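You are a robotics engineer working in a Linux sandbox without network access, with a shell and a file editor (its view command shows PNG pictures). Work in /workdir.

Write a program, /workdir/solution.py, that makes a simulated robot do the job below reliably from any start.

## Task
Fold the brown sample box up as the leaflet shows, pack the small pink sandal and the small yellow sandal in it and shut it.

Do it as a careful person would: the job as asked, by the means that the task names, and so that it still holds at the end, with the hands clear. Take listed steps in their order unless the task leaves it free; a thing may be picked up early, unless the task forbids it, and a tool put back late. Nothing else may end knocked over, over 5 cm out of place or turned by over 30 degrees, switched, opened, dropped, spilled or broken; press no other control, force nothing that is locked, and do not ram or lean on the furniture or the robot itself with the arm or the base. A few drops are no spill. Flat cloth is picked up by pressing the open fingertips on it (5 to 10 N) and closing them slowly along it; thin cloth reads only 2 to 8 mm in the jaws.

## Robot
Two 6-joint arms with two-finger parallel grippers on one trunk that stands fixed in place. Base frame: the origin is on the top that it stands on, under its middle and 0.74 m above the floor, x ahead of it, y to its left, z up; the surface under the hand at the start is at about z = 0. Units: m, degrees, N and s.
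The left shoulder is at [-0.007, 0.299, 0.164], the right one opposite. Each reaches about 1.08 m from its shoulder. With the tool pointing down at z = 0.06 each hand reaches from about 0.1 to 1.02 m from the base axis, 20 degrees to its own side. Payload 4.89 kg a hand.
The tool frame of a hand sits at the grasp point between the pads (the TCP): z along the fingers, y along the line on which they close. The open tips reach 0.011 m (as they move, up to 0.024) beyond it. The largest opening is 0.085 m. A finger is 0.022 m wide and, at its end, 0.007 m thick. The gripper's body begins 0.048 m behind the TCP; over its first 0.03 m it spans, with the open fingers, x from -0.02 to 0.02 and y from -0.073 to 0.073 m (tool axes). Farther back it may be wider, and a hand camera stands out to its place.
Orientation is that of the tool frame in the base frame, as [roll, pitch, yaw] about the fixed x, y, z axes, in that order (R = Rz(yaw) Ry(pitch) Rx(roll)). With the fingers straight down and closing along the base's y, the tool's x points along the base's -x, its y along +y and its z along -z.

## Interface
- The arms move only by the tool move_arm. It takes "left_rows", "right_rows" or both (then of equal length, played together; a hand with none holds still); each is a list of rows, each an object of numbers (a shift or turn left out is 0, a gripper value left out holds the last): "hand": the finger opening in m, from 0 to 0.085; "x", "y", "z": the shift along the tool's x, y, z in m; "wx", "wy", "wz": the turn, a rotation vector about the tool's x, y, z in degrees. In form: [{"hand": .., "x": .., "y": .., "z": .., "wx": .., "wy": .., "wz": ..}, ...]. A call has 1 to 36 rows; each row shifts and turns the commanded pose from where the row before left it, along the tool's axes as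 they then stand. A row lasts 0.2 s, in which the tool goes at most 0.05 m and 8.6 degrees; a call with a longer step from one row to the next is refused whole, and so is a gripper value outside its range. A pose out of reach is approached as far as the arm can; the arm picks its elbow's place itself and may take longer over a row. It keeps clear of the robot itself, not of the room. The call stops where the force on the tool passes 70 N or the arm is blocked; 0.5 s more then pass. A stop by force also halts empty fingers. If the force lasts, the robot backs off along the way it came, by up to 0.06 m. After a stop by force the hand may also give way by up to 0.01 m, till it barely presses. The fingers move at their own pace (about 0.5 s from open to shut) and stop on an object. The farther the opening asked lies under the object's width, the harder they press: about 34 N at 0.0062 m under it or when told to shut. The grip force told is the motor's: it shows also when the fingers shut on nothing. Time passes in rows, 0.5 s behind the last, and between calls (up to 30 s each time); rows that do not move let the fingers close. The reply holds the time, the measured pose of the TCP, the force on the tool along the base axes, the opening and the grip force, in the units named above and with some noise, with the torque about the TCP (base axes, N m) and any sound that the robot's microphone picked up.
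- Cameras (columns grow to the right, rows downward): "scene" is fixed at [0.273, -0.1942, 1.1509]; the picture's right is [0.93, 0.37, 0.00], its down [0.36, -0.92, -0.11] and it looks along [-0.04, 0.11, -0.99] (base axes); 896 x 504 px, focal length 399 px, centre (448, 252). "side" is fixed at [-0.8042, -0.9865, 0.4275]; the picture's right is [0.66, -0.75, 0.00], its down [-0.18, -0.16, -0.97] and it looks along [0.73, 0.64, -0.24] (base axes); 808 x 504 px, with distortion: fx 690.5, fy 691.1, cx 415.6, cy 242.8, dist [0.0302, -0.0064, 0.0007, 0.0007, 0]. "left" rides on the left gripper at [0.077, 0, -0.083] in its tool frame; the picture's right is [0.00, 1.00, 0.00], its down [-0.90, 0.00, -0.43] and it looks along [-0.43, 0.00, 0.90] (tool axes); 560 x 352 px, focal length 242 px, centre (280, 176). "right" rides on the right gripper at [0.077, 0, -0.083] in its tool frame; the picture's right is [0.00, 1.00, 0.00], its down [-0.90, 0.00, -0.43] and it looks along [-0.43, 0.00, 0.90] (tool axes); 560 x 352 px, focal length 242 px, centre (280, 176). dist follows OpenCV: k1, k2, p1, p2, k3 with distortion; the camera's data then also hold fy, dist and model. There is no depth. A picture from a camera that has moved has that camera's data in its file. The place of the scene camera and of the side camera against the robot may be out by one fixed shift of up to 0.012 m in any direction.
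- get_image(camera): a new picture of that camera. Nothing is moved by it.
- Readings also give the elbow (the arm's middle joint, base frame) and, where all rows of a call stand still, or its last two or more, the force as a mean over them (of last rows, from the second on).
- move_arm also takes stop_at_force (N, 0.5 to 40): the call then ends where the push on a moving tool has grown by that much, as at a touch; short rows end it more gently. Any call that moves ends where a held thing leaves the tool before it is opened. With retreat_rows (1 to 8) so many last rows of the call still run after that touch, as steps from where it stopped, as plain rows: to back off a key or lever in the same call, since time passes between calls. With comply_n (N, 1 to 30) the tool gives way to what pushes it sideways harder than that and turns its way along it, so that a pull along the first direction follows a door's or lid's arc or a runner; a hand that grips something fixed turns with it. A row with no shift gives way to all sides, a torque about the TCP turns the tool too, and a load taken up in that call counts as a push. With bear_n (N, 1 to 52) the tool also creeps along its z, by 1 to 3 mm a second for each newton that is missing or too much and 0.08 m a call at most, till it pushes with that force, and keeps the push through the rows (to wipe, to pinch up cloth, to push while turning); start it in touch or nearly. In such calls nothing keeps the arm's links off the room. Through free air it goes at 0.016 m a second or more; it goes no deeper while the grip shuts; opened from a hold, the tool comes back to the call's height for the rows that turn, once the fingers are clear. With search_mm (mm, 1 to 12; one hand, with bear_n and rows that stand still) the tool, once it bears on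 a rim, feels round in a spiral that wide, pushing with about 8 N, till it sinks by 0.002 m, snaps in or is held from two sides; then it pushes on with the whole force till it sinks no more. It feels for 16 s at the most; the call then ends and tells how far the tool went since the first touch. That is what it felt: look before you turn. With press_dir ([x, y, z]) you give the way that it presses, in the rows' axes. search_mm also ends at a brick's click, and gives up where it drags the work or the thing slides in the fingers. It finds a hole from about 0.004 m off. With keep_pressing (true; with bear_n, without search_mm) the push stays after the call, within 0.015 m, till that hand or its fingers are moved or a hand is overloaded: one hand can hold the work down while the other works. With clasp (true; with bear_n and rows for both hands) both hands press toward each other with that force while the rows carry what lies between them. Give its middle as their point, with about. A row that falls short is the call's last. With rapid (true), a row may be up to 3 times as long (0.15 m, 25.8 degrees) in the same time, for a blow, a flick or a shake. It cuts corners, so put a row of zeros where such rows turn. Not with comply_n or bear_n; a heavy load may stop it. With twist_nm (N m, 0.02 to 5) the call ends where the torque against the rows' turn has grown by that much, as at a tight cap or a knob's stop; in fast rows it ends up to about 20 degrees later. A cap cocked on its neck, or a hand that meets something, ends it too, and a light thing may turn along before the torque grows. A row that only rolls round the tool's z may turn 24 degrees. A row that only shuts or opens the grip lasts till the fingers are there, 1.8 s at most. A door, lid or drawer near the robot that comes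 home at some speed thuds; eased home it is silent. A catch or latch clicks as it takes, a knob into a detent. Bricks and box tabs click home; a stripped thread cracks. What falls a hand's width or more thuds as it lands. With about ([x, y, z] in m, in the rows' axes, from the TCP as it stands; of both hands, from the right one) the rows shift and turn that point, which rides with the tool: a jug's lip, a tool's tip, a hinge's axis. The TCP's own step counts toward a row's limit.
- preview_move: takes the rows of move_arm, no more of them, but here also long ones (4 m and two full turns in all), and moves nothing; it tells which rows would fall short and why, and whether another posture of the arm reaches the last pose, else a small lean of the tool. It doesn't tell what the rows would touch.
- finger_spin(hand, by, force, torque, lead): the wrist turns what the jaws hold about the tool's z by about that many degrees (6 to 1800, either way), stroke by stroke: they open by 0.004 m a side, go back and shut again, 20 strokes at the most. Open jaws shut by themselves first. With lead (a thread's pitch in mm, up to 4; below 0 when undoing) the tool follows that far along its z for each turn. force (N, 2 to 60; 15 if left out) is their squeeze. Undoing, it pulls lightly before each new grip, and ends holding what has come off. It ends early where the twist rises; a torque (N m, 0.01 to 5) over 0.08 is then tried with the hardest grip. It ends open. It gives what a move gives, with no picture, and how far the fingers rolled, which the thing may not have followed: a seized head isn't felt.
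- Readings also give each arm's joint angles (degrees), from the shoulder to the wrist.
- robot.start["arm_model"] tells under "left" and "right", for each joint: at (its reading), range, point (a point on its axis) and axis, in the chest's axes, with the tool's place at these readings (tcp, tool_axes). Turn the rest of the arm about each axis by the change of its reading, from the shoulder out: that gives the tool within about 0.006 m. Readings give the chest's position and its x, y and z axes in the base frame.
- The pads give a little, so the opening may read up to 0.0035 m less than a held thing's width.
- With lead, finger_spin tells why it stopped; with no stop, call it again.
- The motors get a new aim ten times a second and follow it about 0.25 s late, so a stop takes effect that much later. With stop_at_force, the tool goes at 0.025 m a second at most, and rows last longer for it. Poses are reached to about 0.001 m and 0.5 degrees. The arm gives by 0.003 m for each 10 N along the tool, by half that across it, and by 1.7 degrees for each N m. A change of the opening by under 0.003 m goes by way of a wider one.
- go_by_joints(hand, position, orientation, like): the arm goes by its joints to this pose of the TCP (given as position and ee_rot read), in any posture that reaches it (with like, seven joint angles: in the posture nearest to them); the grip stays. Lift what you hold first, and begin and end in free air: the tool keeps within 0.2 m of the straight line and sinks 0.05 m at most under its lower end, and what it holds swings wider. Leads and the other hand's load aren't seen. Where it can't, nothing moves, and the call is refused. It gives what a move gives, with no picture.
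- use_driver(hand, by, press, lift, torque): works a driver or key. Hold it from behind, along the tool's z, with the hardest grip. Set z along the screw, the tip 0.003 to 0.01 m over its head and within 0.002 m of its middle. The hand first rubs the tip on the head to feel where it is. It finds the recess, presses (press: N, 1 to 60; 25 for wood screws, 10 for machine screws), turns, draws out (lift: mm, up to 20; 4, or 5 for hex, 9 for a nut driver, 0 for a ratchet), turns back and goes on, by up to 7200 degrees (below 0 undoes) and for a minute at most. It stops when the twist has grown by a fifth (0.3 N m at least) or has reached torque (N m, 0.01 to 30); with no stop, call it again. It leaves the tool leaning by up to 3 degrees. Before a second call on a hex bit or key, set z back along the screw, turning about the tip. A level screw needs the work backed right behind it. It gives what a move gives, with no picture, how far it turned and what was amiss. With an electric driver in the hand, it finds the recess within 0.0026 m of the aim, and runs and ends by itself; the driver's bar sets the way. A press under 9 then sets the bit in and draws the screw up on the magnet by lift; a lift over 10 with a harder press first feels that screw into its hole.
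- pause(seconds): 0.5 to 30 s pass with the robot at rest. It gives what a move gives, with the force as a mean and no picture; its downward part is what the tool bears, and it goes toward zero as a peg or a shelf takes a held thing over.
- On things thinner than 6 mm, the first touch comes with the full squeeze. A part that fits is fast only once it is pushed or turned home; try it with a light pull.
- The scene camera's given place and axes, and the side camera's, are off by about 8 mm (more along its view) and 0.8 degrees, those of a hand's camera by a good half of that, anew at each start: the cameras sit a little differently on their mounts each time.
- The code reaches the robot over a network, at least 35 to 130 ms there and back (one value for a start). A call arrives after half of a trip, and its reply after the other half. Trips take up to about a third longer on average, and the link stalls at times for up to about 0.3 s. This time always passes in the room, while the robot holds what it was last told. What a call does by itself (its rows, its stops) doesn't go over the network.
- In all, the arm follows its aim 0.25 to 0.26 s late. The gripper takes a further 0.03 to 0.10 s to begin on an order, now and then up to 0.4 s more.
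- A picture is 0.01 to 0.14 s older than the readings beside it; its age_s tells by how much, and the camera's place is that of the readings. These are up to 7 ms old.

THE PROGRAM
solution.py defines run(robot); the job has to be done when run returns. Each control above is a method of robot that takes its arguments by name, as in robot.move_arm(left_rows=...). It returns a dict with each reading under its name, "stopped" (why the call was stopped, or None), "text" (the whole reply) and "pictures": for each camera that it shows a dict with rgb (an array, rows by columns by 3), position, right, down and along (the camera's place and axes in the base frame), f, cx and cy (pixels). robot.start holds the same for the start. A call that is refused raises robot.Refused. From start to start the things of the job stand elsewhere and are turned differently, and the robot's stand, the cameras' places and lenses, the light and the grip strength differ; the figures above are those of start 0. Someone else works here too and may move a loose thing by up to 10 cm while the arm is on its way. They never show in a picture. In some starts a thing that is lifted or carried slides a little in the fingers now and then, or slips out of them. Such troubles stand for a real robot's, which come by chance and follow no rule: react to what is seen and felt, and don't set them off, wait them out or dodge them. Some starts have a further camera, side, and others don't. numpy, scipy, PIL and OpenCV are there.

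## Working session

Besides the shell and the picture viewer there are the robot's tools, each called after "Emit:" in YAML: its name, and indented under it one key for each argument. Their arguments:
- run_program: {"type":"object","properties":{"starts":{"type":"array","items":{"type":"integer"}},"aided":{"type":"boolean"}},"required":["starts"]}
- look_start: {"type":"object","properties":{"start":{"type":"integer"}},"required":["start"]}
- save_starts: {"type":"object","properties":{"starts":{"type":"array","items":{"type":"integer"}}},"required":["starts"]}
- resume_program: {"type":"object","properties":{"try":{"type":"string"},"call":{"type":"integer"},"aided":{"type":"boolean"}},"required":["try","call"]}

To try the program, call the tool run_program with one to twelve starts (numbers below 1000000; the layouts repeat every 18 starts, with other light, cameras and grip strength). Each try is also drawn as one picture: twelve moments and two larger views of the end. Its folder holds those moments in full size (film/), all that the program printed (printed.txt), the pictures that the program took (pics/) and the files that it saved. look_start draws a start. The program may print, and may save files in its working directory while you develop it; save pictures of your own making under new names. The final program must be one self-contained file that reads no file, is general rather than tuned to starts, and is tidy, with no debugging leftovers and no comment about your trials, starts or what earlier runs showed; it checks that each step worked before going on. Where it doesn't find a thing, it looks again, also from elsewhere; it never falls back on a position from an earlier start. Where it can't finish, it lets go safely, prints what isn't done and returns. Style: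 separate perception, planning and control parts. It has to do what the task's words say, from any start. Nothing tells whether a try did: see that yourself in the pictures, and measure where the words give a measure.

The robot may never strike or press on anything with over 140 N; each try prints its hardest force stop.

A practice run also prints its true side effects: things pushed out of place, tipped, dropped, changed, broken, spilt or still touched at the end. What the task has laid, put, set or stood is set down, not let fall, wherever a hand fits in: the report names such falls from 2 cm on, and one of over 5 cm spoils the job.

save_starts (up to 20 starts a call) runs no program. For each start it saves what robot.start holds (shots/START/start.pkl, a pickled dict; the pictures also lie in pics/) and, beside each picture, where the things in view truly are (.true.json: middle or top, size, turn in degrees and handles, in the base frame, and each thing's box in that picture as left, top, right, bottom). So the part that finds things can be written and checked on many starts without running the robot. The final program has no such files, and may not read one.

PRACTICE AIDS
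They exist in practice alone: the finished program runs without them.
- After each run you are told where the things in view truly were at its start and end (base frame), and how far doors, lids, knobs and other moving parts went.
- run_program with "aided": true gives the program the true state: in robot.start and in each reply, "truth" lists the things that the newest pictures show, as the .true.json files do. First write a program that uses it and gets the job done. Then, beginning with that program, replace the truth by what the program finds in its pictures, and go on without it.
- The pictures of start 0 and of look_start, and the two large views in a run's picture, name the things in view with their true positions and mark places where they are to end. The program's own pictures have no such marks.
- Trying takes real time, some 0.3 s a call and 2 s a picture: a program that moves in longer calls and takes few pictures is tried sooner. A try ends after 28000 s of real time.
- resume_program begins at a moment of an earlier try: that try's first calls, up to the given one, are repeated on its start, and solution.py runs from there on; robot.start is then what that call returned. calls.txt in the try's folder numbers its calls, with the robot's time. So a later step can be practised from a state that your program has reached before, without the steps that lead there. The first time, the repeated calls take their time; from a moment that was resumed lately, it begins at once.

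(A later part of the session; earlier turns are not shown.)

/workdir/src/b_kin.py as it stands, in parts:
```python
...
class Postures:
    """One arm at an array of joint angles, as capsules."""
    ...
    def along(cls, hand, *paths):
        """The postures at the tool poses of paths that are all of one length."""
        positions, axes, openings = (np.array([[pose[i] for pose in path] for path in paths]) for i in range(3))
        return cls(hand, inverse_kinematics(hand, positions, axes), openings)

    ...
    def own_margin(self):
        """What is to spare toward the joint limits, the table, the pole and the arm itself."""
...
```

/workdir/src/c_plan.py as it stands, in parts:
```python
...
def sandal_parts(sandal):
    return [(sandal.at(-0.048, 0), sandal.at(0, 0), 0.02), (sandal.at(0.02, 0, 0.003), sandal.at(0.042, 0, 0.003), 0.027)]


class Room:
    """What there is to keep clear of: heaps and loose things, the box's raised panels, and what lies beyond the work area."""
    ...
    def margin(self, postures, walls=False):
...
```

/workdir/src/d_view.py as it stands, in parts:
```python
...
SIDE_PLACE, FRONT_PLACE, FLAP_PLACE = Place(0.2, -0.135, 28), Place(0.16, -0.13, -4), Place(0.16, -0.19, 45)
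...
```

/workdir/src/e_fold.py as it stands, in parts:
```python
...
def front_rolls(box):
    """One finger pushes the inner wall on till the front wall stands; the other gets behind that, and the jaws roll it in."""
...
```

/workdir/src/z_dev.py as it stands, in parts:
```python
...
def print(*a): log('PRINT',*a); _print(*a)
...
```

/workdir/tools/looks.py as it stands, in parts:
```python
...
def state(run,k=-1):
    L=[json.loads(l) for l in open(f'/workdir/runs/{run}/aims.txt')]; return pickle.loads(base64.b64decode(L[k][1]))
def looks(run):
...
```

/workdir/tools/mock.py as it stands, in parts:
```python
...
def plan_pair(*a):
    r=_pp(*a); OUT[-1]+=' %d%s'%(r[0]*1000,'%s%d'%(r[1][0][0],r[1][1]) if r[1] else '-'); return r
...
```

```bash
cd /workdir; cat src/a_base.py src/a_things.py src/c_plan.py
```

```text
import collections
import copy
import math
import re

import cv2
import numpy as np
from scipy import ndimage, optimize
from scipy.spatial.transform import Rotation

# ----------------------------------------------------------------------------------------------
# Geometry
# ----------------------------------------------------------------------------------------------

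UP = np.array([0.0, 0.0, 1.0])
HANDS = ("left", "right")
OTHER = {"left": "right", "right": "left"}


def vec(*parts):
    return np.array(parts, float)


def unit(v):
    v = np.asarray(v, float)
    return v / math.sqrt(v @ v)


def dots(a, b):
    return (a * b).sum(-1)


def cross(a, b):
    return vec(a[1] * b[2] - a[2] * b[1], a[2] * b[0] - a[0] * b[2], a[0] * b[1] - a[1] * b[0])


def sind(angle):
    return math.sin(math.radians(angle))


def cosd(angle):
    return math.cos(math.radians(angle))


def wrap(angle):
    return (angle + 180.0) % 360.0 - 180.0


def heading(angle):
    return vec(cosd(angle), sind(angle), 0.0)


def azimuth(v):
    return math.degrees(math.atan2(v[1], v[0]))


def turn(axis, angle):
    x, y, z = unit(axis)
    k = np.array([[0, -z, y], [z, 0, -x], [-y, x, 0]])
    return np.eye(3) + sind(angle) * k + (1 - cosd(angle)) * (k @ k)


def frame(z, x):
    """Tool axes with the fingers along z and the camera side as near to x as can be."""
    z = unit(z)
    x = unit(x - z * (x @ z))
    return np.column_stack([x, cross(z, x), z])


def pointing_down(yaw, lean=0.0, toward=0.0):
    """Fingers down, camera side at azimuth yaw, the wrist leaning toward another azimuth."""
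    return turn(heading(toward + 90), lean) @ frame(-UP, heading(yaw))


def steps(first, last, size):
    return np.linspace(first, last, max(1, math.ceil(abs(last - first) / size - 1e-9)) + 1)[1:]


def grid_over(low, counts, cell):
    """Places on the table, from the low corner on."""
    return np.stack(np.meshgrid(*(first + cell * np.arange(count) for first, count in zip(low, counts)), [0.0],
                                indexing="ij"), -1)[:, :, 0]


# ----------------------------------------------------------------------------------------------
# The box and the sandals
# ----------------------------------------------------------------------------------------------

CARD = 0.003
HALF_U, HALF_V, WALL, RIM = 0.1015, 0.0865, 0.058, 0.061
EAR_V, EAR = 0.083, 0.06
INNER_V, INNER = 0.151, 0.056
LID_V, LID, FLAP_V, FLAP = -0.145, 0.1625, -0.3075, 0.05
WING_U, WING = 0.097, 0.0495
WING_OUTLINE = [(0.005, 0), (0.009, 0.012), (0.021, 0.025), (0.04, 0.038), (0.059, WING), (0.137, WING), (0.159, 0)]
EAR_OUTLINE = [(0, 0.003), (EAR, 0.003), (EAR, 0.047), (0.042, 0.057), (0, 0.057)]

COLOURS = ("pink", "yellow")
SOLE, SOLE_TOP = np.array([(-67, 0), (-62, 12), (-51, 18), (-20, 20), (6, 24), (28, 26), (44, 23), (58, 12), (68, -4), (68, -17),
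                           (60, -22), (36, -26), (20, -26), (4, -20), (-13, -13), (-34, -19), (-50, -19), (-62, -12)]) / 1000, 0.011


class Failed(Exception):
    """A step that can't be done or didn't work."""


class Place:
    """A place and turn on the table. Of the box, u runs to its left side and v to its front wall; of a sandal, u to its toe."""

    def __init__(self, x, y, angle):
        self.origin, self.angle = vec(x, y, 0.0), wrap(angle)
        self.u, self.v = heading(angle), heading(angle + 90)
        self.axes = np.column_stack([self.u, self.v, UP])

    def at(self, u, v, z=0.0):
        return self.origin + u * self.u + v * self.v + z * UP

    def local(self, points):
        return (points - self.origin) @ self.axes

    def near(self, other, distance, angle):
        return np.linalg.norm(other.origin - self.origin) < distance and abs(wrap(other.angle - self.angle)) < angle


def mirrored(half):
    return half + [(-u, v) for u, v in half[::-1]]


def blank():
    """The flat blank: for each convex panel its parent, a point of its crease, the way out from there, and its outline."""
    panels = {
        "base": (None, (0, 0), (0, 1), mirrored([(HALF_U, -HALF_V), (HALF_U, HALF_V)])),
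        "front": ("base", (0, HALF_V), (0, 1), mirrored([(0.103, HALF_V), (0.103, 0.1445)])),
        "top": ("front", (0, 0.1445), (0, 1), mirrored([(0.103, 0.1445), (0.099, INNER_V)])),
        "inner": ("top", (0, INNER_V), (0, 1), mirrored([(0.099, INNER_V), (0.096, INNER_V + INNER)])),
        "back": ("base", (0, -HALF_V), (0, -1), mirrored([(0.103, -HALF_V), (0.103, LID_V)])),
        "lid": ("back", (0, LID_V), (0, -1), mirrored([(WING_U, LID_V), (WING_U, FLAP_V)])),
        "flap": ("lid", (0, FLAP_V), (0, -1), mirrored([(0.092, FLAP_V), (0.081, FLAP_V - FLAP)])),
    }
    for s in (1, -1):
        inner, outer = s * HALF_U, s * (HALF_U + WALL)
        panels["side", s] = ("base", (inner, 0), (s, 0), [(inner, -EAR_V), (outer, -EAR_V), (outer, EAR_V), (inner, EAR_V)])
        panels["wing", s] = ("lid", (s * WING_U, 0), (s, 0), [(s * (WING_U + out), LID_V - far) for far, out in WING_OUTLINE])
        for e in (1, -1):
            panels["ear", s, e] = (("side", s), (0, e * EAR_V), (0, e),
                                   [(s * (HALF_U + up), e * (EAR_V + far)) for far, up in EAR_OUTLINE])
    return panels


PANELS = blank()
CREASES = list(PANELS)[1:]
EARS = [crease for crease in CREASES if crease[0] == "ear"]
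SLABS = [np.array([(u, v, z) for u, v in panel[3] for z in (0, CARD)]) for panel in PANELS.values()]
FLAT = dict.fromkeys(CREASES, 0.0)


def panel_frames(box, angles):
    """For each panel, the turn and the shift that take it from the flat blank to where it is."""
    frames = {"base": (box.axes, box.origin)}
    for name in CREASES:
        parent, hinge, out, _ = PANELS[name]
        fold, hinge = turn(vec(out[1], -out[0], 0), angles[name]), vec(*hinge, CARD / 2)
        axes, origin = frames[parent]
        frames[name] = (axes @ fold, origin + axes @ (hinge - fold @ hinge))
    return np.array([axes for axes, _ in frames.values()]), np.array([origin for _, origin in frames.values()])


def off_blank(box, points):
    """How far the points lie outside the flat blank."""
    u, v, _ = np.moveaxis(box.local(points), -1, 0)
    return np.min([np.max([abs(u) - half, v - front, back - v], 0) for half, back, front in (
        (HALF_U + WALL, FLAP_V, EAR_V + EAR), (HALF_U, FLAP_V - FLAP, INNER_V + INNER))], 0)


# ----------------------------------------------------------------------------------------------
# Planning: the room, the box and free paths
# ----------------------------------------------------------------------------------------------

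FRINGE = 0.025
RESTS = {"left": [(vec(0.3, 0.3, 0.3), pointing_down(180), 0.0)],
         "right": [(vec(0.36, -0.42, 0.3), pointing_down(180), 0.0), (vec(-0.235, -0.625, 0.35), pointing_down(35), 0.0)]}


def panel_edges(box, angles):
    """The two ends of each panel's edges, and which of these edges are raised."""
    corners = [(slab[::2] + slab[1::2]) / 2 @ axes.T + origin for slab, axes, origin in zip(SLABS, *panel_frames(box, angles))]
    ends = np.concatenate([np.stack([ring, np.roll(ring, -1, 0)], 1) for ring in corners])
    return ends, ends[..., 2].mean(1) > 0.011


def sandal_parts(sandal):
    return [(sandal.at(-0.048, 0), sandal.at(0, 0), 0.02), (sandal.at(0.02, 0, 0.003), sandal.at(0.042, 0, 0.003), 0.027)]


class Room:
    """What there is to keep clear of: heaps and loose things, the box's raised panels, and what lies beyond the work area."""

    def __init__(self, heaps=(), loose=(), walls=(), floor=0.075):
        self.things, self.walls, self.floor = [*heaps, *loose], list(walls), floor
        self.fringed = [*((*heap[:2], heap[2] + FRINGE) for heap in heaps), *loose]

    def margin(self, postures, walls=False):
        ends, radii = postures.part(FOREARM_LINK)
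        x, y, z = np.moveaxis(ends, -1, 0)
        beyond = np.maximum((0.7 * z - np.maximum(x - 0.49, -0.72 - y)) / 1.22, z - 0.27)
        margins = [postures.own_margin(), (beyond.min(-1) - radii).min(-1)]
        if self.things:
            margins.append(capsule_gap((ends, radii), capsules(self.things)))
        if walls and self.walls:
            margins += [capsule_gap(postures.part(1, HAND_LINK), capsules(self.walls)) - 0.025,
                        capsule_gap(postures.part(HAND_LINK), capsules(self.walls))]
        return np.min(margins, 0)

    def scores(self, postures, costs, walls=False):
        """The least margin along each path, less its cost; a jump of the wrist counts as a failure."""
        jumps = (np.abs(np.diff(postures.q, axis=-2)) > 120).any((-1, -2))
        return np.where(jumps, -1.0, np.minimum(self.margin(postures, walls).min(-1), 0.03)) - costs

    def crowding(self, boxes, angles):
        """For each of the box's places, how deep its raised edges and its flat ones get into other things."""
        ends, up = panel_edges(Place(0, 0, 0), angles)
        ends = np.array([ends @ box.axes.T + box.origin for box in boxes])[:, :, None]
        raised_gaps = capsule_gap((ends[:, up], vec(0.006)), capsules(self.fringed + POLE + FOOTINGS))
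        flat_gaps = capsule_gap((ends[:, ~up], vec(0.0)), capsules(self.fringed)) if self.things else np.zeros((len(boxes), 0))
        return -raised_gaps.min(1, initial=0.0), -flat_gaps.min(1, initial=0.0)


def free_path(start, goal, margins):
    """Joint angles from start to goal along which none of margins(q) gets worse than at the ends."""
    least = margins(np.array([start, goal])).min(0, initial=0.0) - 0.002

    def reach(a, b):
        shares = steps(0, 1, 2.5 / max(2.5, np.abs(b - a).max()))
        blocked = (margins(a + (b - a) * shares[:, None]) < least).any(1)
        return np.argmax(blocked) / len(shares) if blocked.any() else 1.0

    if reach(start, goal) == 1.0:
        return [start, goal]
    rng = np.random.default_rng(1)
    low = np.maximum(np.minimum(start, goal) - vec(35, 35, 45, 45, 30, 40), JOINT_RANGE[:, 0])
    high = np.minimum(np.maximum(start, goal) + vec(35, 35, 45, 45, 30, 40), JOINT_RANGE[:, 1])
    low[4], high[4] = max(low[4], 20), min(high[4], 160)
    weight = vec(1, 1, 1, 0.5, 0.5, 0.2)
    trees = [([start], [-1]), ([goal], [-1])]

    def grow(tree, target):
        near = int(np.argmin(np.abs((np.array(tree[0]) - target) * weight).sum(1)))
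        share = reach(tree[0][near], target)
        if share > 0:
            tree[0].append(tree[0][near] + (target - tree[0][near]) * (share if share == 1.0 else 0.8 * share))
            tree[1].append(near)
        return share

    def branch(tree):
        nodes, i = [], len(tree[0]) - 1
        while i >= 0:
            nodes.append(tree[0][i])
            i = tree[1][i]
        return nodes

    for count in range(400):
        first, second = trees[count % 2], trees[1 - count % 2]
        if grow(first, rng.uniform(low, high)) > 0 and grow(second, first[0][-1]) == 1.0:
            path = branch(trees[0])[::-1] + branch(trees[1])[1:]
            for _ in range(40):
                if len(path) < 3:
                    break
                i = int(rng.integers(len(path) - 2))
                j = int(rng.integers(i + 1, len(path) - 1))
                a = path[i] + (path[i + 1] - path[i]) * rng.uniform() ** 2
                b = path[j + 1] + (path[j] - path[j + 1]) * rng.uniform() ** 2
                if reach(path[i], path[j + 1]) == 1.0:
                    path = path[:i + 1] + path[j + 1:]
                elif reach(a, b) == 1.0:
                    path = path[:i + 1] + [a, b] + path[j + 1:]
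            return path
    return None


def plan_travel(room, hand, start, goal, other, load=0.0):
    """Tool poses that lead through free air from start to goal, or None; load tells how far a held thing stands out."""
    opening, other = max(start[2], goal[2]), Postures.along(OTHER[hand], [other])
    ends = Postures.along(hand, [(*end[:2], opening) for end in (start, goal)])
    lowest = min(room.floor + load / 2, ends.lowest(HAND_LINK).min())

    def margins(q):
        postures = Postures(hand, q, opening)
        spare = [room.margin(postures, True), postures.margin_to(other) - 0.012, postures.lowest(HAND_LINK) - lowest]
        if load:
            held = np.repeat(postures.positions[:, None, None], 2, 2)
            spare.append(capsule_gap((held, vec(load)), capsules(POLE + FOOTINGS + room.walls)))
        return np.column_stack(spare)

    if not ends.reached.all() or ends.margin_to(other)[0, 1] < -0.006:
        return None
    corners = free_path(*ends.q[0], margins)
    if corners is None:
        return None
    path, last = [], start
    joints = np.array([a + (b - a) * share for a, b in zip(corners, corners[1:])
                       for share in steps(0, 1, 1 / max(1.0, np.abs(b - a).max()))])
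    dense = [(position, axes, goal[2]) for position, axes in zip(*forward_kinematics(hand, joints)[:2])]
    for here, ahead in zip(dense, dense[1:]):
        if np.linalg.norm(ahead[0] - last[0]) > 0.047 or np.trace(last[1].T @ ahead[1]) < 1 + 2 * cosd(8.2):
            path.append(here)
            last = here
    return path + [goal]


def free_rests(room, hand):
    return [pose for pose in RESTS[hand] if room.margin(Postures.along(hand, [pose]), True).min() > 0]


def plan_legs(room, aims, goals, load=0.0):
    """The travels (hand, path) that bring both hands to their goals; one may first have to make way."""
    orders = [[(hand, goals[hand]), (OTHER[hand], goals[OTHER[hand]])] for hand in HANDS[::-1]]
    orders += [[(hand, rest), (OTHER[hand], goals[OTHER[hand]]), (hand, goals[hand])]
               for hand in HANDS for rest in free_rests(room, hand)]
    for order in orders:
        now, legs = dict(aims), []
        for hand, goal in order:
            if not alike(now[hand], goal):
                legs.append((hand, plan_travel(room, hand, now[hand], goal, now[OTHER[hand]], load)))
                now[hand] = goal
                if legs[-1][1] is None:
                    break
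        else:
            return legs
    return None


def alike(first, second):
    return np.linalg.norm(first[0] - second[0]) < 0.012 and np.trace(first[1].T @ second[1]) > 1 + 2 * cosd(5)


def tip_pose(tip, axes, opening=0.0):
    """The tool pose that has the middle between the fingertips at tip."""
    return tip - tip_reach(opening) * axes[:, 2], axes, opening


def opened(pose, opening):
    return pose[0], pose[1], opening


def backed(pose, distance):
    return pose[0] - distance * pose[1][:, 2], pose[1], pose[2]


def raised(pose, height):
    return pose[0] + height * UP, pose[1], pose[2]


LEANING = [(lean, pointing_down(yaw, lean, toward)) for lean in (0, 17, 34)
           for toward in (range(0, 360, 45) if lean else (0,)) for yaw in range(0, 360, 45)]
TIPS, HOVER = vec(0.011, 0.007, 0), 0.08
HOPELESS, FAIR, AMPLE = -0.005, 0.0, 0.016


def touching(spot, normal, axes):
    """The pose in which the closed fingertips touch a surface at the spot."""
    return tip_pose(spot + axes @ (TIPS * np.clip(20 * normal @ axes, -1, 1)), axes)


def pins(spots, cost=0.0):
    """The ways (cost, pose) to press the fingertips down on one of the spots."""
    return [(cost + lean * 1e-4, touching(spot, UP, axes)) for spot in spots for lean, axes in LEANING]


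def usable_holds(room, hand, holds):
    """Those of the holds that the hand can take: their numbers, postures (on the card and over it) and scores."""
    costs, poses = zip(*holds)
    postures = Postures.along(hand, *[(pose, backed(pose, HOVER), raised(pose, 0.012)) for pose in poses])
    scores = np.minimum(room.scores(postures[:, :1], vec(*costs)), room.scores(postures[:, 1:], vec(*costs), True))
    kept = np.flatnonzero(scores > HOPELESS)
    return kept, postures[kept, 0], postures[kept, 1], scores[kept]


def plan_pair(room, options, hands=HANDS, shunned=()):
    """The best of the options (cost, path, holds, detail): one hand follows the path while the other takes a hold.

    Returns its score, and the working hand with the numbers of the option and of the hold."""
    options, best, usable = list(options), (HOPELESS, None), {}
    postures = {hand: Postures.along(hand, *[option[1] for option in options]) for hand in hands}
    ranked = sorted(((own - 0.01 * ((hand, i) in shunned), hand, i) for hand in hands
                     for i, own in enumerate(room.scores(postures[hand], vec(*[option[0] for option in options])))), reverse=True)
    for own, hand, i in ranked:
        if own <= best[0] or best[0] >= AMPLE:
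            break
        holds = options[i][2]
        if (hand, id(holds)) not in usable:
            usable[hand, id(holds)] = usable_holds(room, OTHER[hand], holds)
        numbers, pressing, hovering, margins = usable[hand, id(holds)]
        if len(numbers):
            margins = np.min([margins, pressing.margin_to(postures[hand][i]), hovering.margin_to(postures[hand][i, :1])], 0)
            if margins.max() > best[0]:
                best = (min(own, margins.max()), (hand, i, numbers[np.argmax(margins)]))
    return best


def plan_alone(room, options, stands, walls=False):
    """The best of the options (cost, path) for one hand; stands tells, for each hand that may work, where the other may stand.

    Returns its score, and the working hand with the option's number and the other hand's pose."""
    options, best = list(options), (HOPELESS, None)
    for hand, others in stands.items():
        postures = Postures.along(hand, *[path for _, path in options])
        costs = vec(*[cost for cost, _ in options])
        own = room.scores(postures, costs, walls)
        kept = np.flatnonzero(own > best[0])
        for rank, other in enumerate(others if len(kept) else ()):
            apart = postures[kept].margin_to(Postures.along(OTHER[hand], [other])).min(-1)
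            margins = np.minimum(own[kept], apart + 0.01 - costs[kept]) - 0.003 * rank - (apart < 0)
            if margins.max() > best[0]:
                best = (margins.max(), (hand, kept[np.argmax(margins)], other))
    return best
```

```bash
cd /workdir; cat src/b_kin.py src/i_ctrl.py; cat exp/front.py; cat tools/b.sh tools/env.py; sed -n 1,40p tools/looks.py
```

```text
# ----------------------------------------------------------------------------------------------
# Planning: arm kinematics and clearances
# ----------------------------------------------------------------------------------------------

MIRROR = {"right": vec(1, 1, 1), "left": vec(1, -1, 1)}
SHOULDER = vec(0.06, -0.42, 0.164)
JOINT_RANGE = np.array([[-170, 170], [-95, 112], [2, 164], [-66, 273], [-170, 170], [-175, 175]], float)
UPPER_ARM, FOREARM, WRIST_OFFSET, WRIST_LINK, TOOL_LENGTH = 0.425, 0.392, 0.134, 0.1, 0.242
RADII = vec(0.082, 0.06, 0.05, 0.065, 0.038, 0.04, 0.04, 0.04,
            0.042, 0.024, *[0.011, 0.011, 0.018, 0.018, 0.014, 0.014], *[0.006] * 4)
FOREARM_LINK, HAND_LINK, PAD_LINK = 4, 8, 16
POLE = [((0, 0, 0), (0, 0, 0.04), 0.05), ((0.03, 0, 0.085), (-0.1, 0, 0.085), 0.035), ((-0.01, 0, 0.09), (-0.16, 0, 1.0), 0.035)]
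FOOTINGS = [(SHOULDER * m * vec(1, 1, 0), SHOULDER * m, 0.095) for m in MIRROR.values()]


def capsules(parts):
    """Parts (end, end, radius) as arrays of ends and of radii."""
    return np.array([part[:2] for part in parts], float), vec(*[part[2] for part in parts])


def tip_reach(opening):
    """How far the fingertips stand out beyond the grasp point."""
    return np.sqrt(0.0575 ** 2 - (opening / 2 - 0.0057) ** 2) - 0.033


def level(angles):
    return np.stack([np.cos(angles), np.sin(angles), 0 * angles], -1)


def inverse_kinematics(hand, positions, axes):
    """The joint angles for each of the tool poses; not a number where a pose is out of reach."""
    m = MIRROR[hand]
    z, x = axes[..., 2] * m, axes[..., 0] * m
    wrist = positions * m - TOOL_LENGTH * z - SHOULDER
    with np.errstate(invalid="ignore"):
        pan = np.arctan2(wrist[..., 1], wrist[..., 0]) - np.arcsin(WRIST_OFFSET / np.hypot(wrist[..., 0], wrist[..., 1]))
        ahead, aside = level(pan), level(pan + np.pi / 2)
        link = np.cross(z, aside)
        size = np.sqrt(dots(link, link))
        link /= np.where(size < 0.2, np.nan, size)[..., None]
        root = wrist - WRIST_LINK * link
        r, h = dots(root, ahead), root[..., 2]
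        elbow = np.arccos((r * r + h * h - UPPER_ARM ** 2 - FOREARM ** 2) / (2 * UPPER_ARM * FOREARM))
        lift = np.arctan2(r, h) - np.arctan2(FOREARM * np.sin(elbow), UPPER_ARM + FOREARM * np.cos(elbow))
        q = np.degrees(np.stack([pan, lift, elbow, lift + elbow - np.arctan2(-link[..., 2], dots(link, ahead)),
                                 np.arccos(dots(z, aside)), np.arctan2(dots(np.cross(x, link), z), -dots(link, x))], -1))
        q[..., 3] = (q[..., 3] + 66) % 360 - 66
    return q


def forward_kinematics(hand, q):
    """The tool's place and axes, and the two ends of each arm link, for each set of joint angles."""
    m, q = MIRROR[hand], np.radians(q)
    ahead, aside = level(q[..., 0]), level(q[..., 0] + np.pi / 2)
    lift, elbow, bend, tilt, roll = (q[..., i, None] for i in range(1, 6))
    upper = np.sin(lift) * ahead + np.cos(lift) * UP
    fore = np.sin(lift + elbow) * ahead + np.cos(lift + elbow) * UP
    link = np.cos(lift + elbow - bend) * ahead - np.sin(lift + elbow - bend) * UP
    z = np.cos(tilt) * aside + np.sin(tilt) * np.cross(aside, link)
    x = -np.cos(roll) * link - np.sin(roll) * np.cross(z, link)
    shoulder = SHOULDER + 0 * aside
    hub = shoulder + 0.138 * aside
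    joint = shoulder + 0.007 * aside + UPPER_ARM * upper
    first = joint + FOREARM * fore
    second = first + (WRIST_OFFSET - 0.007) * aside
    wrist = second + WRIST_LINK * link
    links = np.array([(shoulder - 0.16 * UP, shoulder - 0.01 * UP), (hub - 0.1 * aside, hub + 0.02 * aside),
                      (hub, hub + 0.4 * upper), (joint + 0.03 * aside, joint + 0.165 * aside),
                      (joint + 0.01 * fore, first), (first - 0.02 * aside, first + 0.12 * aside),
                      (second - 0.01 * link, second + 0.11 * link), (wrist - 0.02 * z, wrist + 0.06 * z)])
    return ((wrist + TOOL_LENGTH * z) * m, np.stack([x * m, np.cross(z * m, x * m), z * m], -1),
            np.moveaxis(links, (0, 1), (-3, -2)) * m)


def hand_links(opening):
    """The gripper's body, camera, knuckles and pads in the tool frame."""
    t, half, o = tip_reach(opening), opening / 2, 0 * opening
    links = [((o, o, o - 0.15), (o, o, o - 0.1)), ((o + 0.08, o - 0.008, o - 0.09), (o + 0.08, o + 0.008, o - 0.09))]
    links += [((o, s * (half + 0.022), t - 0.052), (o, s * (0.052 + opening * 0.12), -0.065 - opening / 4)) for s in (1, -1)]
    links += [((o, s * (half + 0.008), t - 0.05), (o, o + s * 0.013, o - 0.077)) for s in (1, -1)]
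    links += [((o, s * (half + 0.012), t - 0.045), (o, s * (half + 0.02), t - 0.052)) for s in (1, -1)]
    links += [((o + x, s * (half + 0.004), t - 0.005), (o + x, s * (half + 0.008), t - 0.04))
              for s in (1, -1) for x in (-0.006, 0.006)]
    return np.moveaxis(np.array(links), (0, 1, 2), (-3, -2, -1))


def capsule_gap(first, second):
    """The least distance between two sets of capsules, each as (pairs of ends, radii)."""
    a, b = first[0][..., 0, :], second[0][..., 0, :]
    u, v = first[0][..., 1, :] - a, second[0][..., 1, :] - b
    bt, vt = b.swapaxes(-1, -2), v.swapaxes(-1, -2)
    uu, uv, vv = dots(u, u)[..., None] + 1e-12, u @ vt, dots(v, v)[..., None, :] + 1e-12
    uw, vw = dots(u, a)[..., None] - u @ bt, a @ vt - dots(v, b)[..., None, :]
    ww = dots(a, a)[..., None] + dots(b, b)[..., None, :] - 2 * a @ bt
    s = np.clip((uv * vw - vv * uw) / np.maximum(uu * vv - uv * uv, 1e-14), 0, 1)
    t = np.clip((uv * s + vw) / vv, 0, 1)
    s = np.clip((uv * t - uw) / uu, 0, 1)
    apart = np.sqrt(np.abs(ww + s * (s * uu + 2 * uw - 2 * t * uv) + t * (t * vv - 2 * vw)))
    return (apart - first[1][:, None] - second[1]).min((-1, -2))


class Postures:
    """One arm at an array of joint angles, as capsules."""

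    def __init__(self, hand, q, openings):
        self.hand, self.reached = hand, ~np.isnan(q).any(-1)
        self.q, self.openings = np.nan_to_num(q), openings + np.zeros(q.shape[:-1])
        self.positions, self.axes, arm = forward_kinematics(hand, self.q)
        gripper = hand_links(self.openings) @ self.axes.swapaxes(-1, -2)[..., None, :, :]
        self.links = np.concatenate([arm, gripper + self.positions[..., None, None, :]], -3)

    @classmethod
    def along(cls, hand, *paths):
        """The postures at the tool poses of paths that are all of one length."""
        positions, axes, openings = (np.array([[pose[i] for pose in path] for path in paths]) for i in range(3))
        return cls(hand, inverse_kinematics(hand, positions, axes), openings)

    def __getitem__(self, index):
        some = copy.copy(self)
        vars(some).update({name: values[index] for name, values in vars(self).items() if name != "hand"})
        return some

    def part(self, first=0, last=None):
        return self.links[..., first:last, :, :], RADII[first:last]

    def lowest(self, first, last=None):
        return (self.links[..., first:last, :, 2].min(-1) - RADII[first:last]).min(-1)

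    def own_margin(self):
        """What is to spare toward the joint limits, the table, the pole and the arm itself."""
        joints = np.minimum(self.q - JOINT_RANGE[:, 0], JOINT_RANGE[:, 1] - self.q).min(-1)
        beyond = self.part(FOREARM_LINK + 1, PAD_LINK)
        return np.where(self.reached, np.min([
            (joints - 3) * 0.003, self.lowest(FOREARM_LINK, HAND_LINK + 2) - 0.01, capsule_gap(self.part(1), capsules(POLE)),
            capsule_gap(beyond, self.part(0, 1)) - 0.025, capsule_gap(beyond, self.part(1, 3)) - 0.045,
            capsule_gap(self.part(HAND_LINK, PAD_LINK), self.part(FOREARM_LINK, FOREARM_LINK + 1)) - 0.045], 0), -1.0)

    def margin_to(self, other):
        """What is to spare toward the other arm in all of its postures."""
        gaps = []
        for own, others, least in (((0, HAND_LINK), (0, PAD_LINK - 4), 0.042), ((HAND_LINK, PAD_LINK - 4), (0, HAND_LINK), 0.042),
                                   ((HAND_LINK, PAD_LINK - 4), (HAND_LINK, PAD_LINK - 4), 0.025)):
            ends, radii = other.part(*others)
            ends = ends.reshape(-1, 2, 3)
            gaps.append(capsule_gap(self.part(*own), (ends, np.resize(radii, len(ends)))) - least)
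        return np.min(gaps, 0)

# ----------------------------------------------------------------------------------------------
# Control: the arms
# ----------------------------------------------------------------------------------------------

class Arms:
    """Moves the hands along tool poses (position, axes, opening) and keeps track of their aims."""

    def __init__(self, robot):
        self.robot, self.reading = robot, robot.start
        self.aim = {hand: (*self.pose(hand), min(0.085, max(0.0, self.width(hand)))) for hand in HANDS}

    def pose(self, hand):
        return (vec(*self.reading[hand + "_position"]),
                Rotation.from_euler("xyz", self.reading[hand + "_ee_rot"], degrees=True).as_matrix())

    def force(self, hand):
        return vec(*self.reading[hand + "_contact_force"])

    def width(self, hand):
        return self.reading[hand + "_gripper_width"]

    def astray(self, hand, way):
        slack = 0.006 + 0.0005 * np.linalg.norm(self.force(hand)) + 0.02 * way
        return np.linalg.norm(self.pose(hand)[0] - self.aim[hand][0]) > slack

    @staticmethod
    def between(start, path, step, swing):
        """The path cut into rows."""
        rows = []
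        for pose in path:
            twist = Rotation.from_matrix(start[1].T @ pose[1]).as_rotvec()
            count = max(1, math.ceil(np.linalg.norm(pose[0] - start[0]) / step - 1e-9),
                        math.ceil(math.degrees(np.linalg.norm(twist)) / swing - 1e-9))
            rows += [(start[0] + (pose[0] - start[0]) * i / count,
                      start[1] @ Rotation.from_rotvec(twist * i / count).as_matrix(), pose[2])
                     for i in range(1, count + 1)]
            start = pose
        return rows

    def send(self, hand, poses, **options):
        rows, (position, axes, opening) = [], self.aim[hand]
        for pose in poses:
            change = (*(axes.T @ (pose[0] - position)), *Rotation.from_matrix(axes.T @ pose[1]).as_rotvec(degrees=True))
            rows.append(dict(zip(("x", "y", "z", "wx", "wy", "wz"), map(float, change))))
            if abs(pose[2] - opening) > 1e-6:
                rows[-1]["hand"] = float(pose[2])
            position, axes, opening = pose
        self.reading = self.robot.move_arm(**{hand + "_rows": rows}, **options)
        way = np.linalg.norm(poses[-1][0] - self.aim[hand][0])
        self.aim[hand] = poses[-1]
        stopped, done = self.reading["stopped"], len(poses)
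        if stopped:
            self.aim[OTHER[hand]] = (*self.pose(OTHER[hand]), self.aim[OTHER[hand]][2])
            row = re.search(r"row (\d+)", stopped)
            done = min(done, int(row.group(1))) if row else done
        if stopped or self.astray(hand, way):
            self.aim[hand] = (*self.pose(hand), poses[done - 1][2])
            stopped = stopped or "fell short"
        return stopped, done

    def move(self, hand, *path, step=0.04, swing=7.5, settle=0, **options):
        """Follows the path; returns why it ended early, or None. A card's edge that leaves the pads is no stop."""
        rows, hold = self.between(self.aim[hand], path, step, swing), self.aim[OTHER[hand]]
        rows += [rows[-1]] * settle
        for _ in range(len(rows) // 36 + 12):
            stopped, done = self.send(hand, rows[:36], **options)
            if stopped and "held thing" not in stopped:
                return stopped
            if stopped:
                self.send(OTHER[hand], [hold])
            rows = self.between(self.aim[hand], rows[done - 1:], step, swing) if stopped else rows[done:]
            if not rows:
                return None
        return "stopped again and again"

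    def must(self, hand, *path, **options):
        stopped = self.move(hand, *path, **options)
        if stopped:
            raise Failed(f"the {hand} hand was stopped ({stopped})")

    def push(self, hand, direction, force, shifts):
        """Pushes that way with a steady force while the hand makes the shifts."""
        position, axes, opening = self.aim[hand]
        self.send(hand, [(position + shift, axes, opening) for shift in shifts],
                  bear_n=force, press_dir=[float(part) for part in direction @ axes])
        position, axes = self.pose(hand)
        self.aim[hand] = (position + 0.0004 * force * direction * (not self.reading["stopped"]), axes, opening)

    def settle(self, hand, pose):
        """Goes to a pose in free air and takes the place it reads there as its aim."""
        self.must(hand, pose, settle=2)
        self.aim[hand] = (*self.pose(hand), pose[2])

    def grip(self, hand, opening, settle=2):
        self.move(hand, (*self.aim[hand][:2], opening), settle=settle)
        return self.width(hand)

    def reach(self, room, goals, load=0.0):
        """Brings the hands through free air to their goals."""
        legs = plan_legs(room, self.aim, {**self.aim, **goals}, load)
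        if legs is None:
            raise Failed("no free path for the hands")
        for hand, path in legs:
            self.must(hand, *path, step=0.048, swing=8.3, settle=1)
            self.aim[hand] = (*self.pose(hand), path[-1][2])

    def stands(self, room, hands=HANDS):
        """For each of the hands, where the other one may stand meanwhile."""
        return {hand: [self.aim[OTHER[hand]], *free_rests(room, OTHER[hand])] for hand in hands}

    def bear_down(self, hand, pose, force):
        depth = force / 4500
        for _ in range(4):
            self.must(hand, raised(pose, -depth), step=0.005)
            if self.force(hand)[2] > force - 4:
                return
            depth += (force - self.force(hand)[2]) / 2800
        raise Failed("the card isn't felt under the fingertips")

    def pin(self, hand, pose, force):
        self.must(hand, backed(raised(pose, 0.004), 0.04), raised(pose, 0.004))
        self.bear_down(hand, pose, force)

    def unpin(self, hand, pose):
        self.must(hand, raised(pose, 0.002), raised(pose, 0.012), backed(raised(pose, 0.012), HOVER - 0.012))

    def let_go(self):
        """Lets go of the card and takes the hands up."""
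        for hand in sorted(HANDS, key=lambda hand: -self.pose(hand)[0][2]):
            low = self.aim[hand] = (*self.pose(hand), self.aim[hand][2])
            if low[0][2] > 0.13 and self.width(hand) < low[2] + 0.0015:
                continue
            rise = [raised(low, 0.01), raised(low, max(0.03, 0.15 - low[0][2]))]
            if self.width(hand) < 0.0012:
                self.move(hand, *rise)
                continue
            for opening in (np.clip(self.width(hand) + 0.008, 0.055, 0.085), 0.085):
                self.move(hand, (*low[:2], self.aim[hand][2]), step=0.02)
                self.grip(hand, opening, 3)
                self.move(hand, *[opened(pose, opening) for pose in rise], step=0.02)
                if opening == 0.085 or self.grip(hand, 0.0, 3) < 0.0012:
                    break

_must=Arms.must
def must(s,hand,*path,**k):
    if traceback.extract_stack()[-2].name in('roll_front','raise_panel'):
        for p in path: _must(s,hand,p,**k)
    else: _must(s,hand,*path,**k)
Arms.must=must
def main(spy,job):
    job.fold_front(FRONT_PLACE); log('clicks',job.clicks)
#!/bin/bash
# b.sh exp.py [run call]
cd /workdir; cat src/[a-y]_*.py src/z_dev.py $1 > solution.py
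python3 - $2 $3 >> solution.py <<'Q'
import sys,json,glob
r=None
if len(sys.argv)>2:
    for f in glob.glob('runs/%s*/**/aims.txt'%sys.argv[1],recursive=True):
        for l in open(f):
            j=json.loads(l)
            if j[0]==int(sys.argv[2]): r=j
    assert r
print('RESUME=',r)
Q
python3 -m py_compile solution.py; date
import glob,json,time
exec(''.join(open(f).read() for f in sorted(glob.glob('/workdir/src/[a-%s]_*.py'%__import__('os').environ.get('SRC','j')))))
def start_truth(s):
    T={}
    for f in glob.glob(f'/workdir/shots/{s}/pics/*.true.json'):
        for o in json.load(open(f))['things']: T[o['name']]=o
    return T
def start_box(s):
    b=start_truth(s)['brown sample box']; return Place(*b['centre'][:2],b['yaw']+180)
def pmap(f,xs):
    from multiprocessing import Pool
    with Pool(2) as p: return p.map(f,xs,1)
exec(open('/workdir/tools/visenv.py').read())
import base64
SHORT={'front':'fw','top':'wt','inner':'iw','back':'bw','lid':'lid','flap':'lf'}
for _s,_n in ((1,'l'),(-1,'r')): SHORT.update({('side',_s):_n+'s',('wing',_s):_n+'lw',('ear',_s,1):_n+'fe',('ear',_s,-1):_n+'be'})
LONG={v:k for k,v in SHORT.items()}
def state(run,k=-1):
    L=[json.loads(l) for l in open(f'/workdir/runs/{run}/aims.txt')]; return pickle.loads(base64.b64decode(L[k][1]))
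def looks(run):
    d=f'/workdir/runs/{run}'; fs=[f for f in sorted(glob.glob(d+'/pics/*.png')) if '/000_' not in f]
    ns=[int(l.split()[0]) for l in open(d+'/calls.txt') if 'get_image' in l]; pic=dict(zip(ns,fs)); M=state(run)['mounts']
    for l in open(d+'/log.txt'):
        if l.startswith('FIT'):
            n=int(l.split()[1][1:]); x,y,a=map(float,re.search(r'\((.*?)\)',l)[1].split(','))
            est,tru=dict(FLAT),dict(FLAT)
            for k,e,t in re.findall(r'(\w+)=(-?\d+)(?:/(-?\d+))?',l): est[LONG[k]]=float(e); tru[LONG[k]]=float(t or e)
            f=[pic[i] for i in range(n-2,n+1) if i in pic]
            yield n,f,Place(x/1000,y/1000,a),est,tru,M
```

```bash
cd /workdir; cat > /tmp/f1.py <<'E'
exec(open('/workdir/tools/looks.py').read())
st=state('075_start29'); 
class R: start=None
print(st.keys())
room=Room(st['heaps'],[p for s in st['sandals'].values() for p in sandal_parts(s)])
box=FRONT_PLACE
for cost,path,holds,det in front_rolls(box):
    P=Postures.along('left',path)
    print(np.round(room.margin(P)*1000), np.round(P.own_margin()*1000)); print(np.round(P.q[0]))
print(plan_pair(room,front_rolls(box),('left',)))
E
python3 /tmp/f1.py; cat old/src_ctx11/e_fold.py | sed -n '/def front_rolls/,/^def rim/p'; sed -n '/^def roll_front/,/^def press_tabs/p' old/src_ctx11/j_job.py; cat src/f_pack.py src/d_view.py
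```

```text
dict_keys(['mounts', 'heaps', 'box', 'angles', 'clicks', 'sandals', 'packed', 'guesses', 'tried', 'barred', 'aim'])
def front_rolls(box):
    """The inner wall is raised and pushed on till the front wall stands; then the jaws roll it in."""
    crease = Crease(box.at(0, INNER_V - 0.002), box.v, WALL)
    holds = pins([box.at(u, v, CARD) for u in (0.0, 0.035, -0.035) for v in (-0.03, -0.05)])
    for along in (0.02, 0.03):
        stroke, rise, roll = Stroke(crease, along, 90, 0), [], []
        for front, hook, radius in ((0, 100, 0.036), (20, 92, 0.034), (45, 85, 0.033), (70, 80, 0.033), (88, 80, 0.035), (90, 86, 0.04)):
            fold = Crease(box.at(0, HALF_V), box.v, 0).point(front, INNER_V - 0.002 - HALF_V, along)
            tip = fold + radius * crease.ray(front + hook) + CARD / 2 * crease.ray(front + hook - 90)
            out, up = behind(front + hook)
            rise.append(tip_pose(tip + out * box.v + up * UP, stroke.axes))
        for inner, outer, z in ((0.052, 0.08, 0.068), (0.052, 0.115, 0.068), (0.052, 0.115, 0.054), (0.052, 0.09, 0.05),
                                (0.056, 0.088, 0.04), (0.063, 0.088, 0.03), (0.072, 0.088, 0.025)):
            roll.append(tip_pose(box.at(-along, (inner + outer) / 2, z), stroke.axes, outer - inner))
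        path = [raised(stroke.start, 0.085), stroke.start, rise[2], rise[-1], roll[2], roll[-1]]
        yield along - 0.02, path, holds, (stroke, rise, roll)


def rim_presses(box, side):
def roll_front(arms, hand, hold, stroke, rise, roll, angle):
    """Rolls the front wall over the ears and keeps it in the jaws."""
    if angle > 20:
        arms.pin(OTHER[hand], hold, 40)
        arms.must(hand, raised(stroke.start, 0.02), step=0.02)
        rise = rise[1:]
    else:
        raise_panel(arms, hand, hold, stroke, 0.0)
    arms.must(hand, *rise, step=0.012)
    arms.must(hand, *roll, step=0.006)
    if not 0.006 < arms.grip(hand, 0.004, 3) < 0.018:
        raise Failed("the front wall isn't between the jaws")
    arms.unpin(OTHER[hand], hold)


def press_tabs(arms, hand, rim, tabs):

# ----------------------------------------------------------------------------------------------
# Planning: the sandals
# ----------------------------------------------------------------------------------------------

SANDAL_REACH = 0.09
PARTS = {"straps": (0.022, 0.052), "heel": (-0.037, 0.038)}
Grip = collections.namedtuple("Grip", "part flip lean tilt")
GRIPS = [Grip(part, flip, lean, tilt) for part in PARTS for flip in (0, 180) for lean in (0, 17, -17, 34, -34, 50, -50)
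         for tilt in (0, 9, -9, 18, -18) if part == "straps" or not tilt]


def sandal_path(sandal, grip, ground=0.0):
    """Open jaws over a part of the sandal, then round it; the wrist leans along the sandal and tilts across it."""
    along, width = PARTS[grip.part]
    axes = turn(sandal.v, grip.lean) @ turn(sandal.u, grip.tilt) @ pointing_down(sandal.angle + grip.flip)
    height = ground + 0.003 + 0.011 * abs(sind(grip.lean)) + 0.033 * abs(sind(grip.tilt))
    grasp = sandal.at(along, 0, height) - tip_reach(width) * axes[:, 2], axes, width + 0.014
    return [raised(grasp, 0.125), grasp]


def grip_cost(grip, barred):
    return abs(grip.lean) * 2e-4 + abs(grip.tilt) * 7e-4 + 0.025 * (grip.part == "heel") + 0.05 * (grip.part == barred)


def plan_transfer(room, sandal, goals, grips, stands, barred=None):
    """The best way to take a sandal to one of the goals (cost, place, ground): score, and hand, grip, goal and the other hand's pose."""
    best = (-1.0, None)
    for hand, others in stands.items():
        postures = Postures.along(hand, *[sandal_path(sandal, grip) for grip in grips])
        margins = room.scores(postures, 0.0, True)
        ranked = sorted(((min(margin, 0.008) - grip_cost(grip, barred), i) for i, (margin, grip) in enumerate(zip(margins, grips))
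                         if margin > HOPELESS), reverse=True)
        for own, i in ranked[:8]:
            if own > best[0]:
                clear = [other for other in others if postures[i].margin_to(Postures.along(OTHER[hand], [other])).min() > 0]
                score, choice = plan_alone(room, [(cost, sandal_path(place, grips[i], ground)) for cost, place, ground in goals],
                                           {hand: clear}, True)
                if choice and own + min(0.0, score - 0.008) > best[0]:
                    best = (own + min(0.0, score - 0.008), (hand, grips[i], goals[choice[1]], choice[2]))
    return best


def room_beside(sandal, boxes):
    """The gap between a sandal and the blank, over the box's places."""
    points = np.array([sandal.at(u, v) for u, v in SOLE[::2]])
    return min(off_blank(box, points).min() for box in boxes)


def parking_goals(room, boxes):
    """Free places that are out of the box's way and that an upright hand reaches."""
    places = [Place(x, y, angle) for x in np.arange(0.045, 0.34, 0.015) for y in np.arange(0.0, 0.28, 0.015) for angle in range(0, 360, 30)]
    ends = np.array([capsules(sandal_parts(place))[0] for place in places])
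    gaps = np.min([capsule_gap((ends, vec(0.022, 0.034)), capsules(parts)) + slack
                   for parts, slack in ((room.things + POLE + FOOTINGS, 0.0), (room.fringed + POLE, 0.008))], 0)
    spare = [(min(gap, room_beside(place, boxes) - 0.02, 0.02), place) for gap, place in zip(gaps, places) if gap > 0]
    spare = [(gap, place) for gap, place in spare if gap > 0]
    if not spare:
        return []
    reach = np.max([room.scores(Postures.along("left", *[sandal_path(place, Grip("straps", flip, 0, 0)) for _, place in spare]), 0.0)
                    for flip in (0, 180)], 0)
    goals = [(0.004 - 0.2 * gap + 0.3 * np.clip(0.008 - margin, 0, 0.015), place, 0.0) for (gap, place), margin in zip(spare, reach)]
    return [min(alike_goals, key=lambda goal: goal[0]) for angle in range(0, 360, 30) for half in (True, False)
            if (alike_goals := [goal for goal in goals if goal[1].angle == wrap(angle) and (goal[1].origin[0] < 0.16) == half])]


def packing_goals(box, others):
    """The places side by side in the box that no other sandal takes."""
    goals = [(0.0, Place(*box.at(u, -0.002)[:2], box.angle + swing), CARD) for u in (-0.033, 0.033) for swing in (90, -90)]
    return [goal for goal in goals if not any(goal[1].near(other, 0.05, 181) for other in others)]


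def lies_in(box, sandal):
    u, v, _ = box.local(np.array([sandal.at(u, v) for u, v in SOLE])).T
    return (np.abs(u) < HALF_U).all() and (np.abs(v + 0.002) < HALF_V - 0.002).all()


# ----------------------------------------------------------------------------------------------
# Planning: looks and moves of the whole box
# ----------------------------------------------------------------------------------------------

HAND_CAMERA, SIGHT = vec(0.077, 0, -0.083), unit(vec(-0.22, 0, 0.97))
SIDE_PLACE, FRONT_PLACE, FLAP_PLACE = Place(0.2, -0.135, 28), Place(0.16, -0.13, -4), Place(0.16, -0.19, 45)
WING_PLACE, LID_PLACE = Place(0.155, -0.195, 65), Place(0.19, -0.13, 37)
WORK_PLACES = (SIDE_PLACE, FRONT_PLACE, FLAP_PLACE, WING_PLACE, LID_PLACE)


def viewpoints(target, distance, yaw):
    """Tool poses from which the hand's camera sees the target above the fingers, with the camera side near that yaw."""
    for aside in (0, 45, -45, 90, -90, 135, -135, 180):
        for lean, toward in ((0, 0), *((20, toward) for toward in range(0, 360, 45))):
            axes = pointing_down(yaw + aside, lean, toward)
            yield abs(aside) * 1e-4 + lean * 2e-4, [(target - axes @ (distance * SIGHT + HAND_CAMERA), axes, 0.0)]


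def places_round(place, reach, turns):
    """Places round the given one, the nearest first."""
    shifts = [(x, y, swing) for x in np.linspace(-reach, reach, 9) for y in np.linspace(-reach, reach, 9) for swing in turns]
    shifts.sort(key=lambda shift: math.hypot(shift[0], shift[1], 0.003 * shift[2]))
    return [Place(place.origin[0] + x, place.origin[1] + y, place.angle + swing) for x, y, swing in shifts]


def plan_route(room, box, goal, angles):
    """The box's places on its way to the goal, bent aside where that keeps it off other things."""
    swing, shift = wrap(goal.angle - box.angle), goal.origin - box.origin
    shares, routes = steps(0, 1, 1 / max(1, abs(swing) / 7, np.linalg.norm(shift) / 0.02)), []
    for bend in grid_over((-0.05, -0.05), (5, 5), 0.025).reshape(-1, 3):
        route = [Place(*(box.origin + share * shift + sind(180 * share) * bend)[:2], box.angle + share * swing) for share in shares]
        high, low = room.crowding(route, angles)
        routes.append((np.mean(20 * high + low) + 0.3 * np.linalg.norm(bend), route))
    return min(routes, key=lambda costed: costed[0])[1]


def drag_load(box, heaps):
    """The point at which the flat blank resists sliding: its middle, or nearer a heap that lies on it."""
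    middle = box.at(0, -0.06)
    upon = [heap[0] * vec(1, 1, 0) for heap in heaps if off_blank(box, heap[0]) < heap[2]]
    return np.mean([middle, *upon[:1] * 2], 0)


def drag_paths(box, goal, load):
    """Closed fingertips slide the flat blank, in line with its load if they can. The card lags behind them."""
    shift = 1.45 * (goal.origin - box.origin)
    for u in (0, 0.05, -0.05):
        for v in (0.04, 0, -0.04, -0.115, -0.18, -0.23):
            for yaw in range(0, 360, 45):
                start = tip_pose(box.at(u, v, CARD), pointing_down(yaw))
                lever = abs(cross(unit(shift), box.at(u, v) - load)[2])
                yield 0.1 * lever + 0.02 * abs(u + 0.3 * shift @ box.u), [raised(start, HOVER), start, (start[0] + shift, *start[1:])]


def carry_paths(box, route, sides):
    """The box is slid along the route by a side wall."""
    for side in sides:
        for along in (0.0, 0.03, -0.03):
            for camera in (1, -1):
                crease = side_crease(box, side)
                held = crease.grasp(90, along, camera, 0.0)
                start = (held[0] + 0.016 * crease.out, held[1], 0.07)
                yield abs(along) * 0.05, [backed(start, 0.06), start, (*held[:2], 0.035), held] + [
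                    side_crease(stage, side).grasp(90, along, camera, 0.0) for stage in route]
Traceback (most recent call last):
  File "/tmp/f1.py", line 5, in <module>
    room=Room(st['heaps'],[p for s in st['sandals'].values() for p in sandal_parts(s)])
                                                                      ~~~~~~~~~~~~^^^
  File "<string>", line 664, in sandal_parts
AttributeError: 'tuple' object has no attribute 'at'
```

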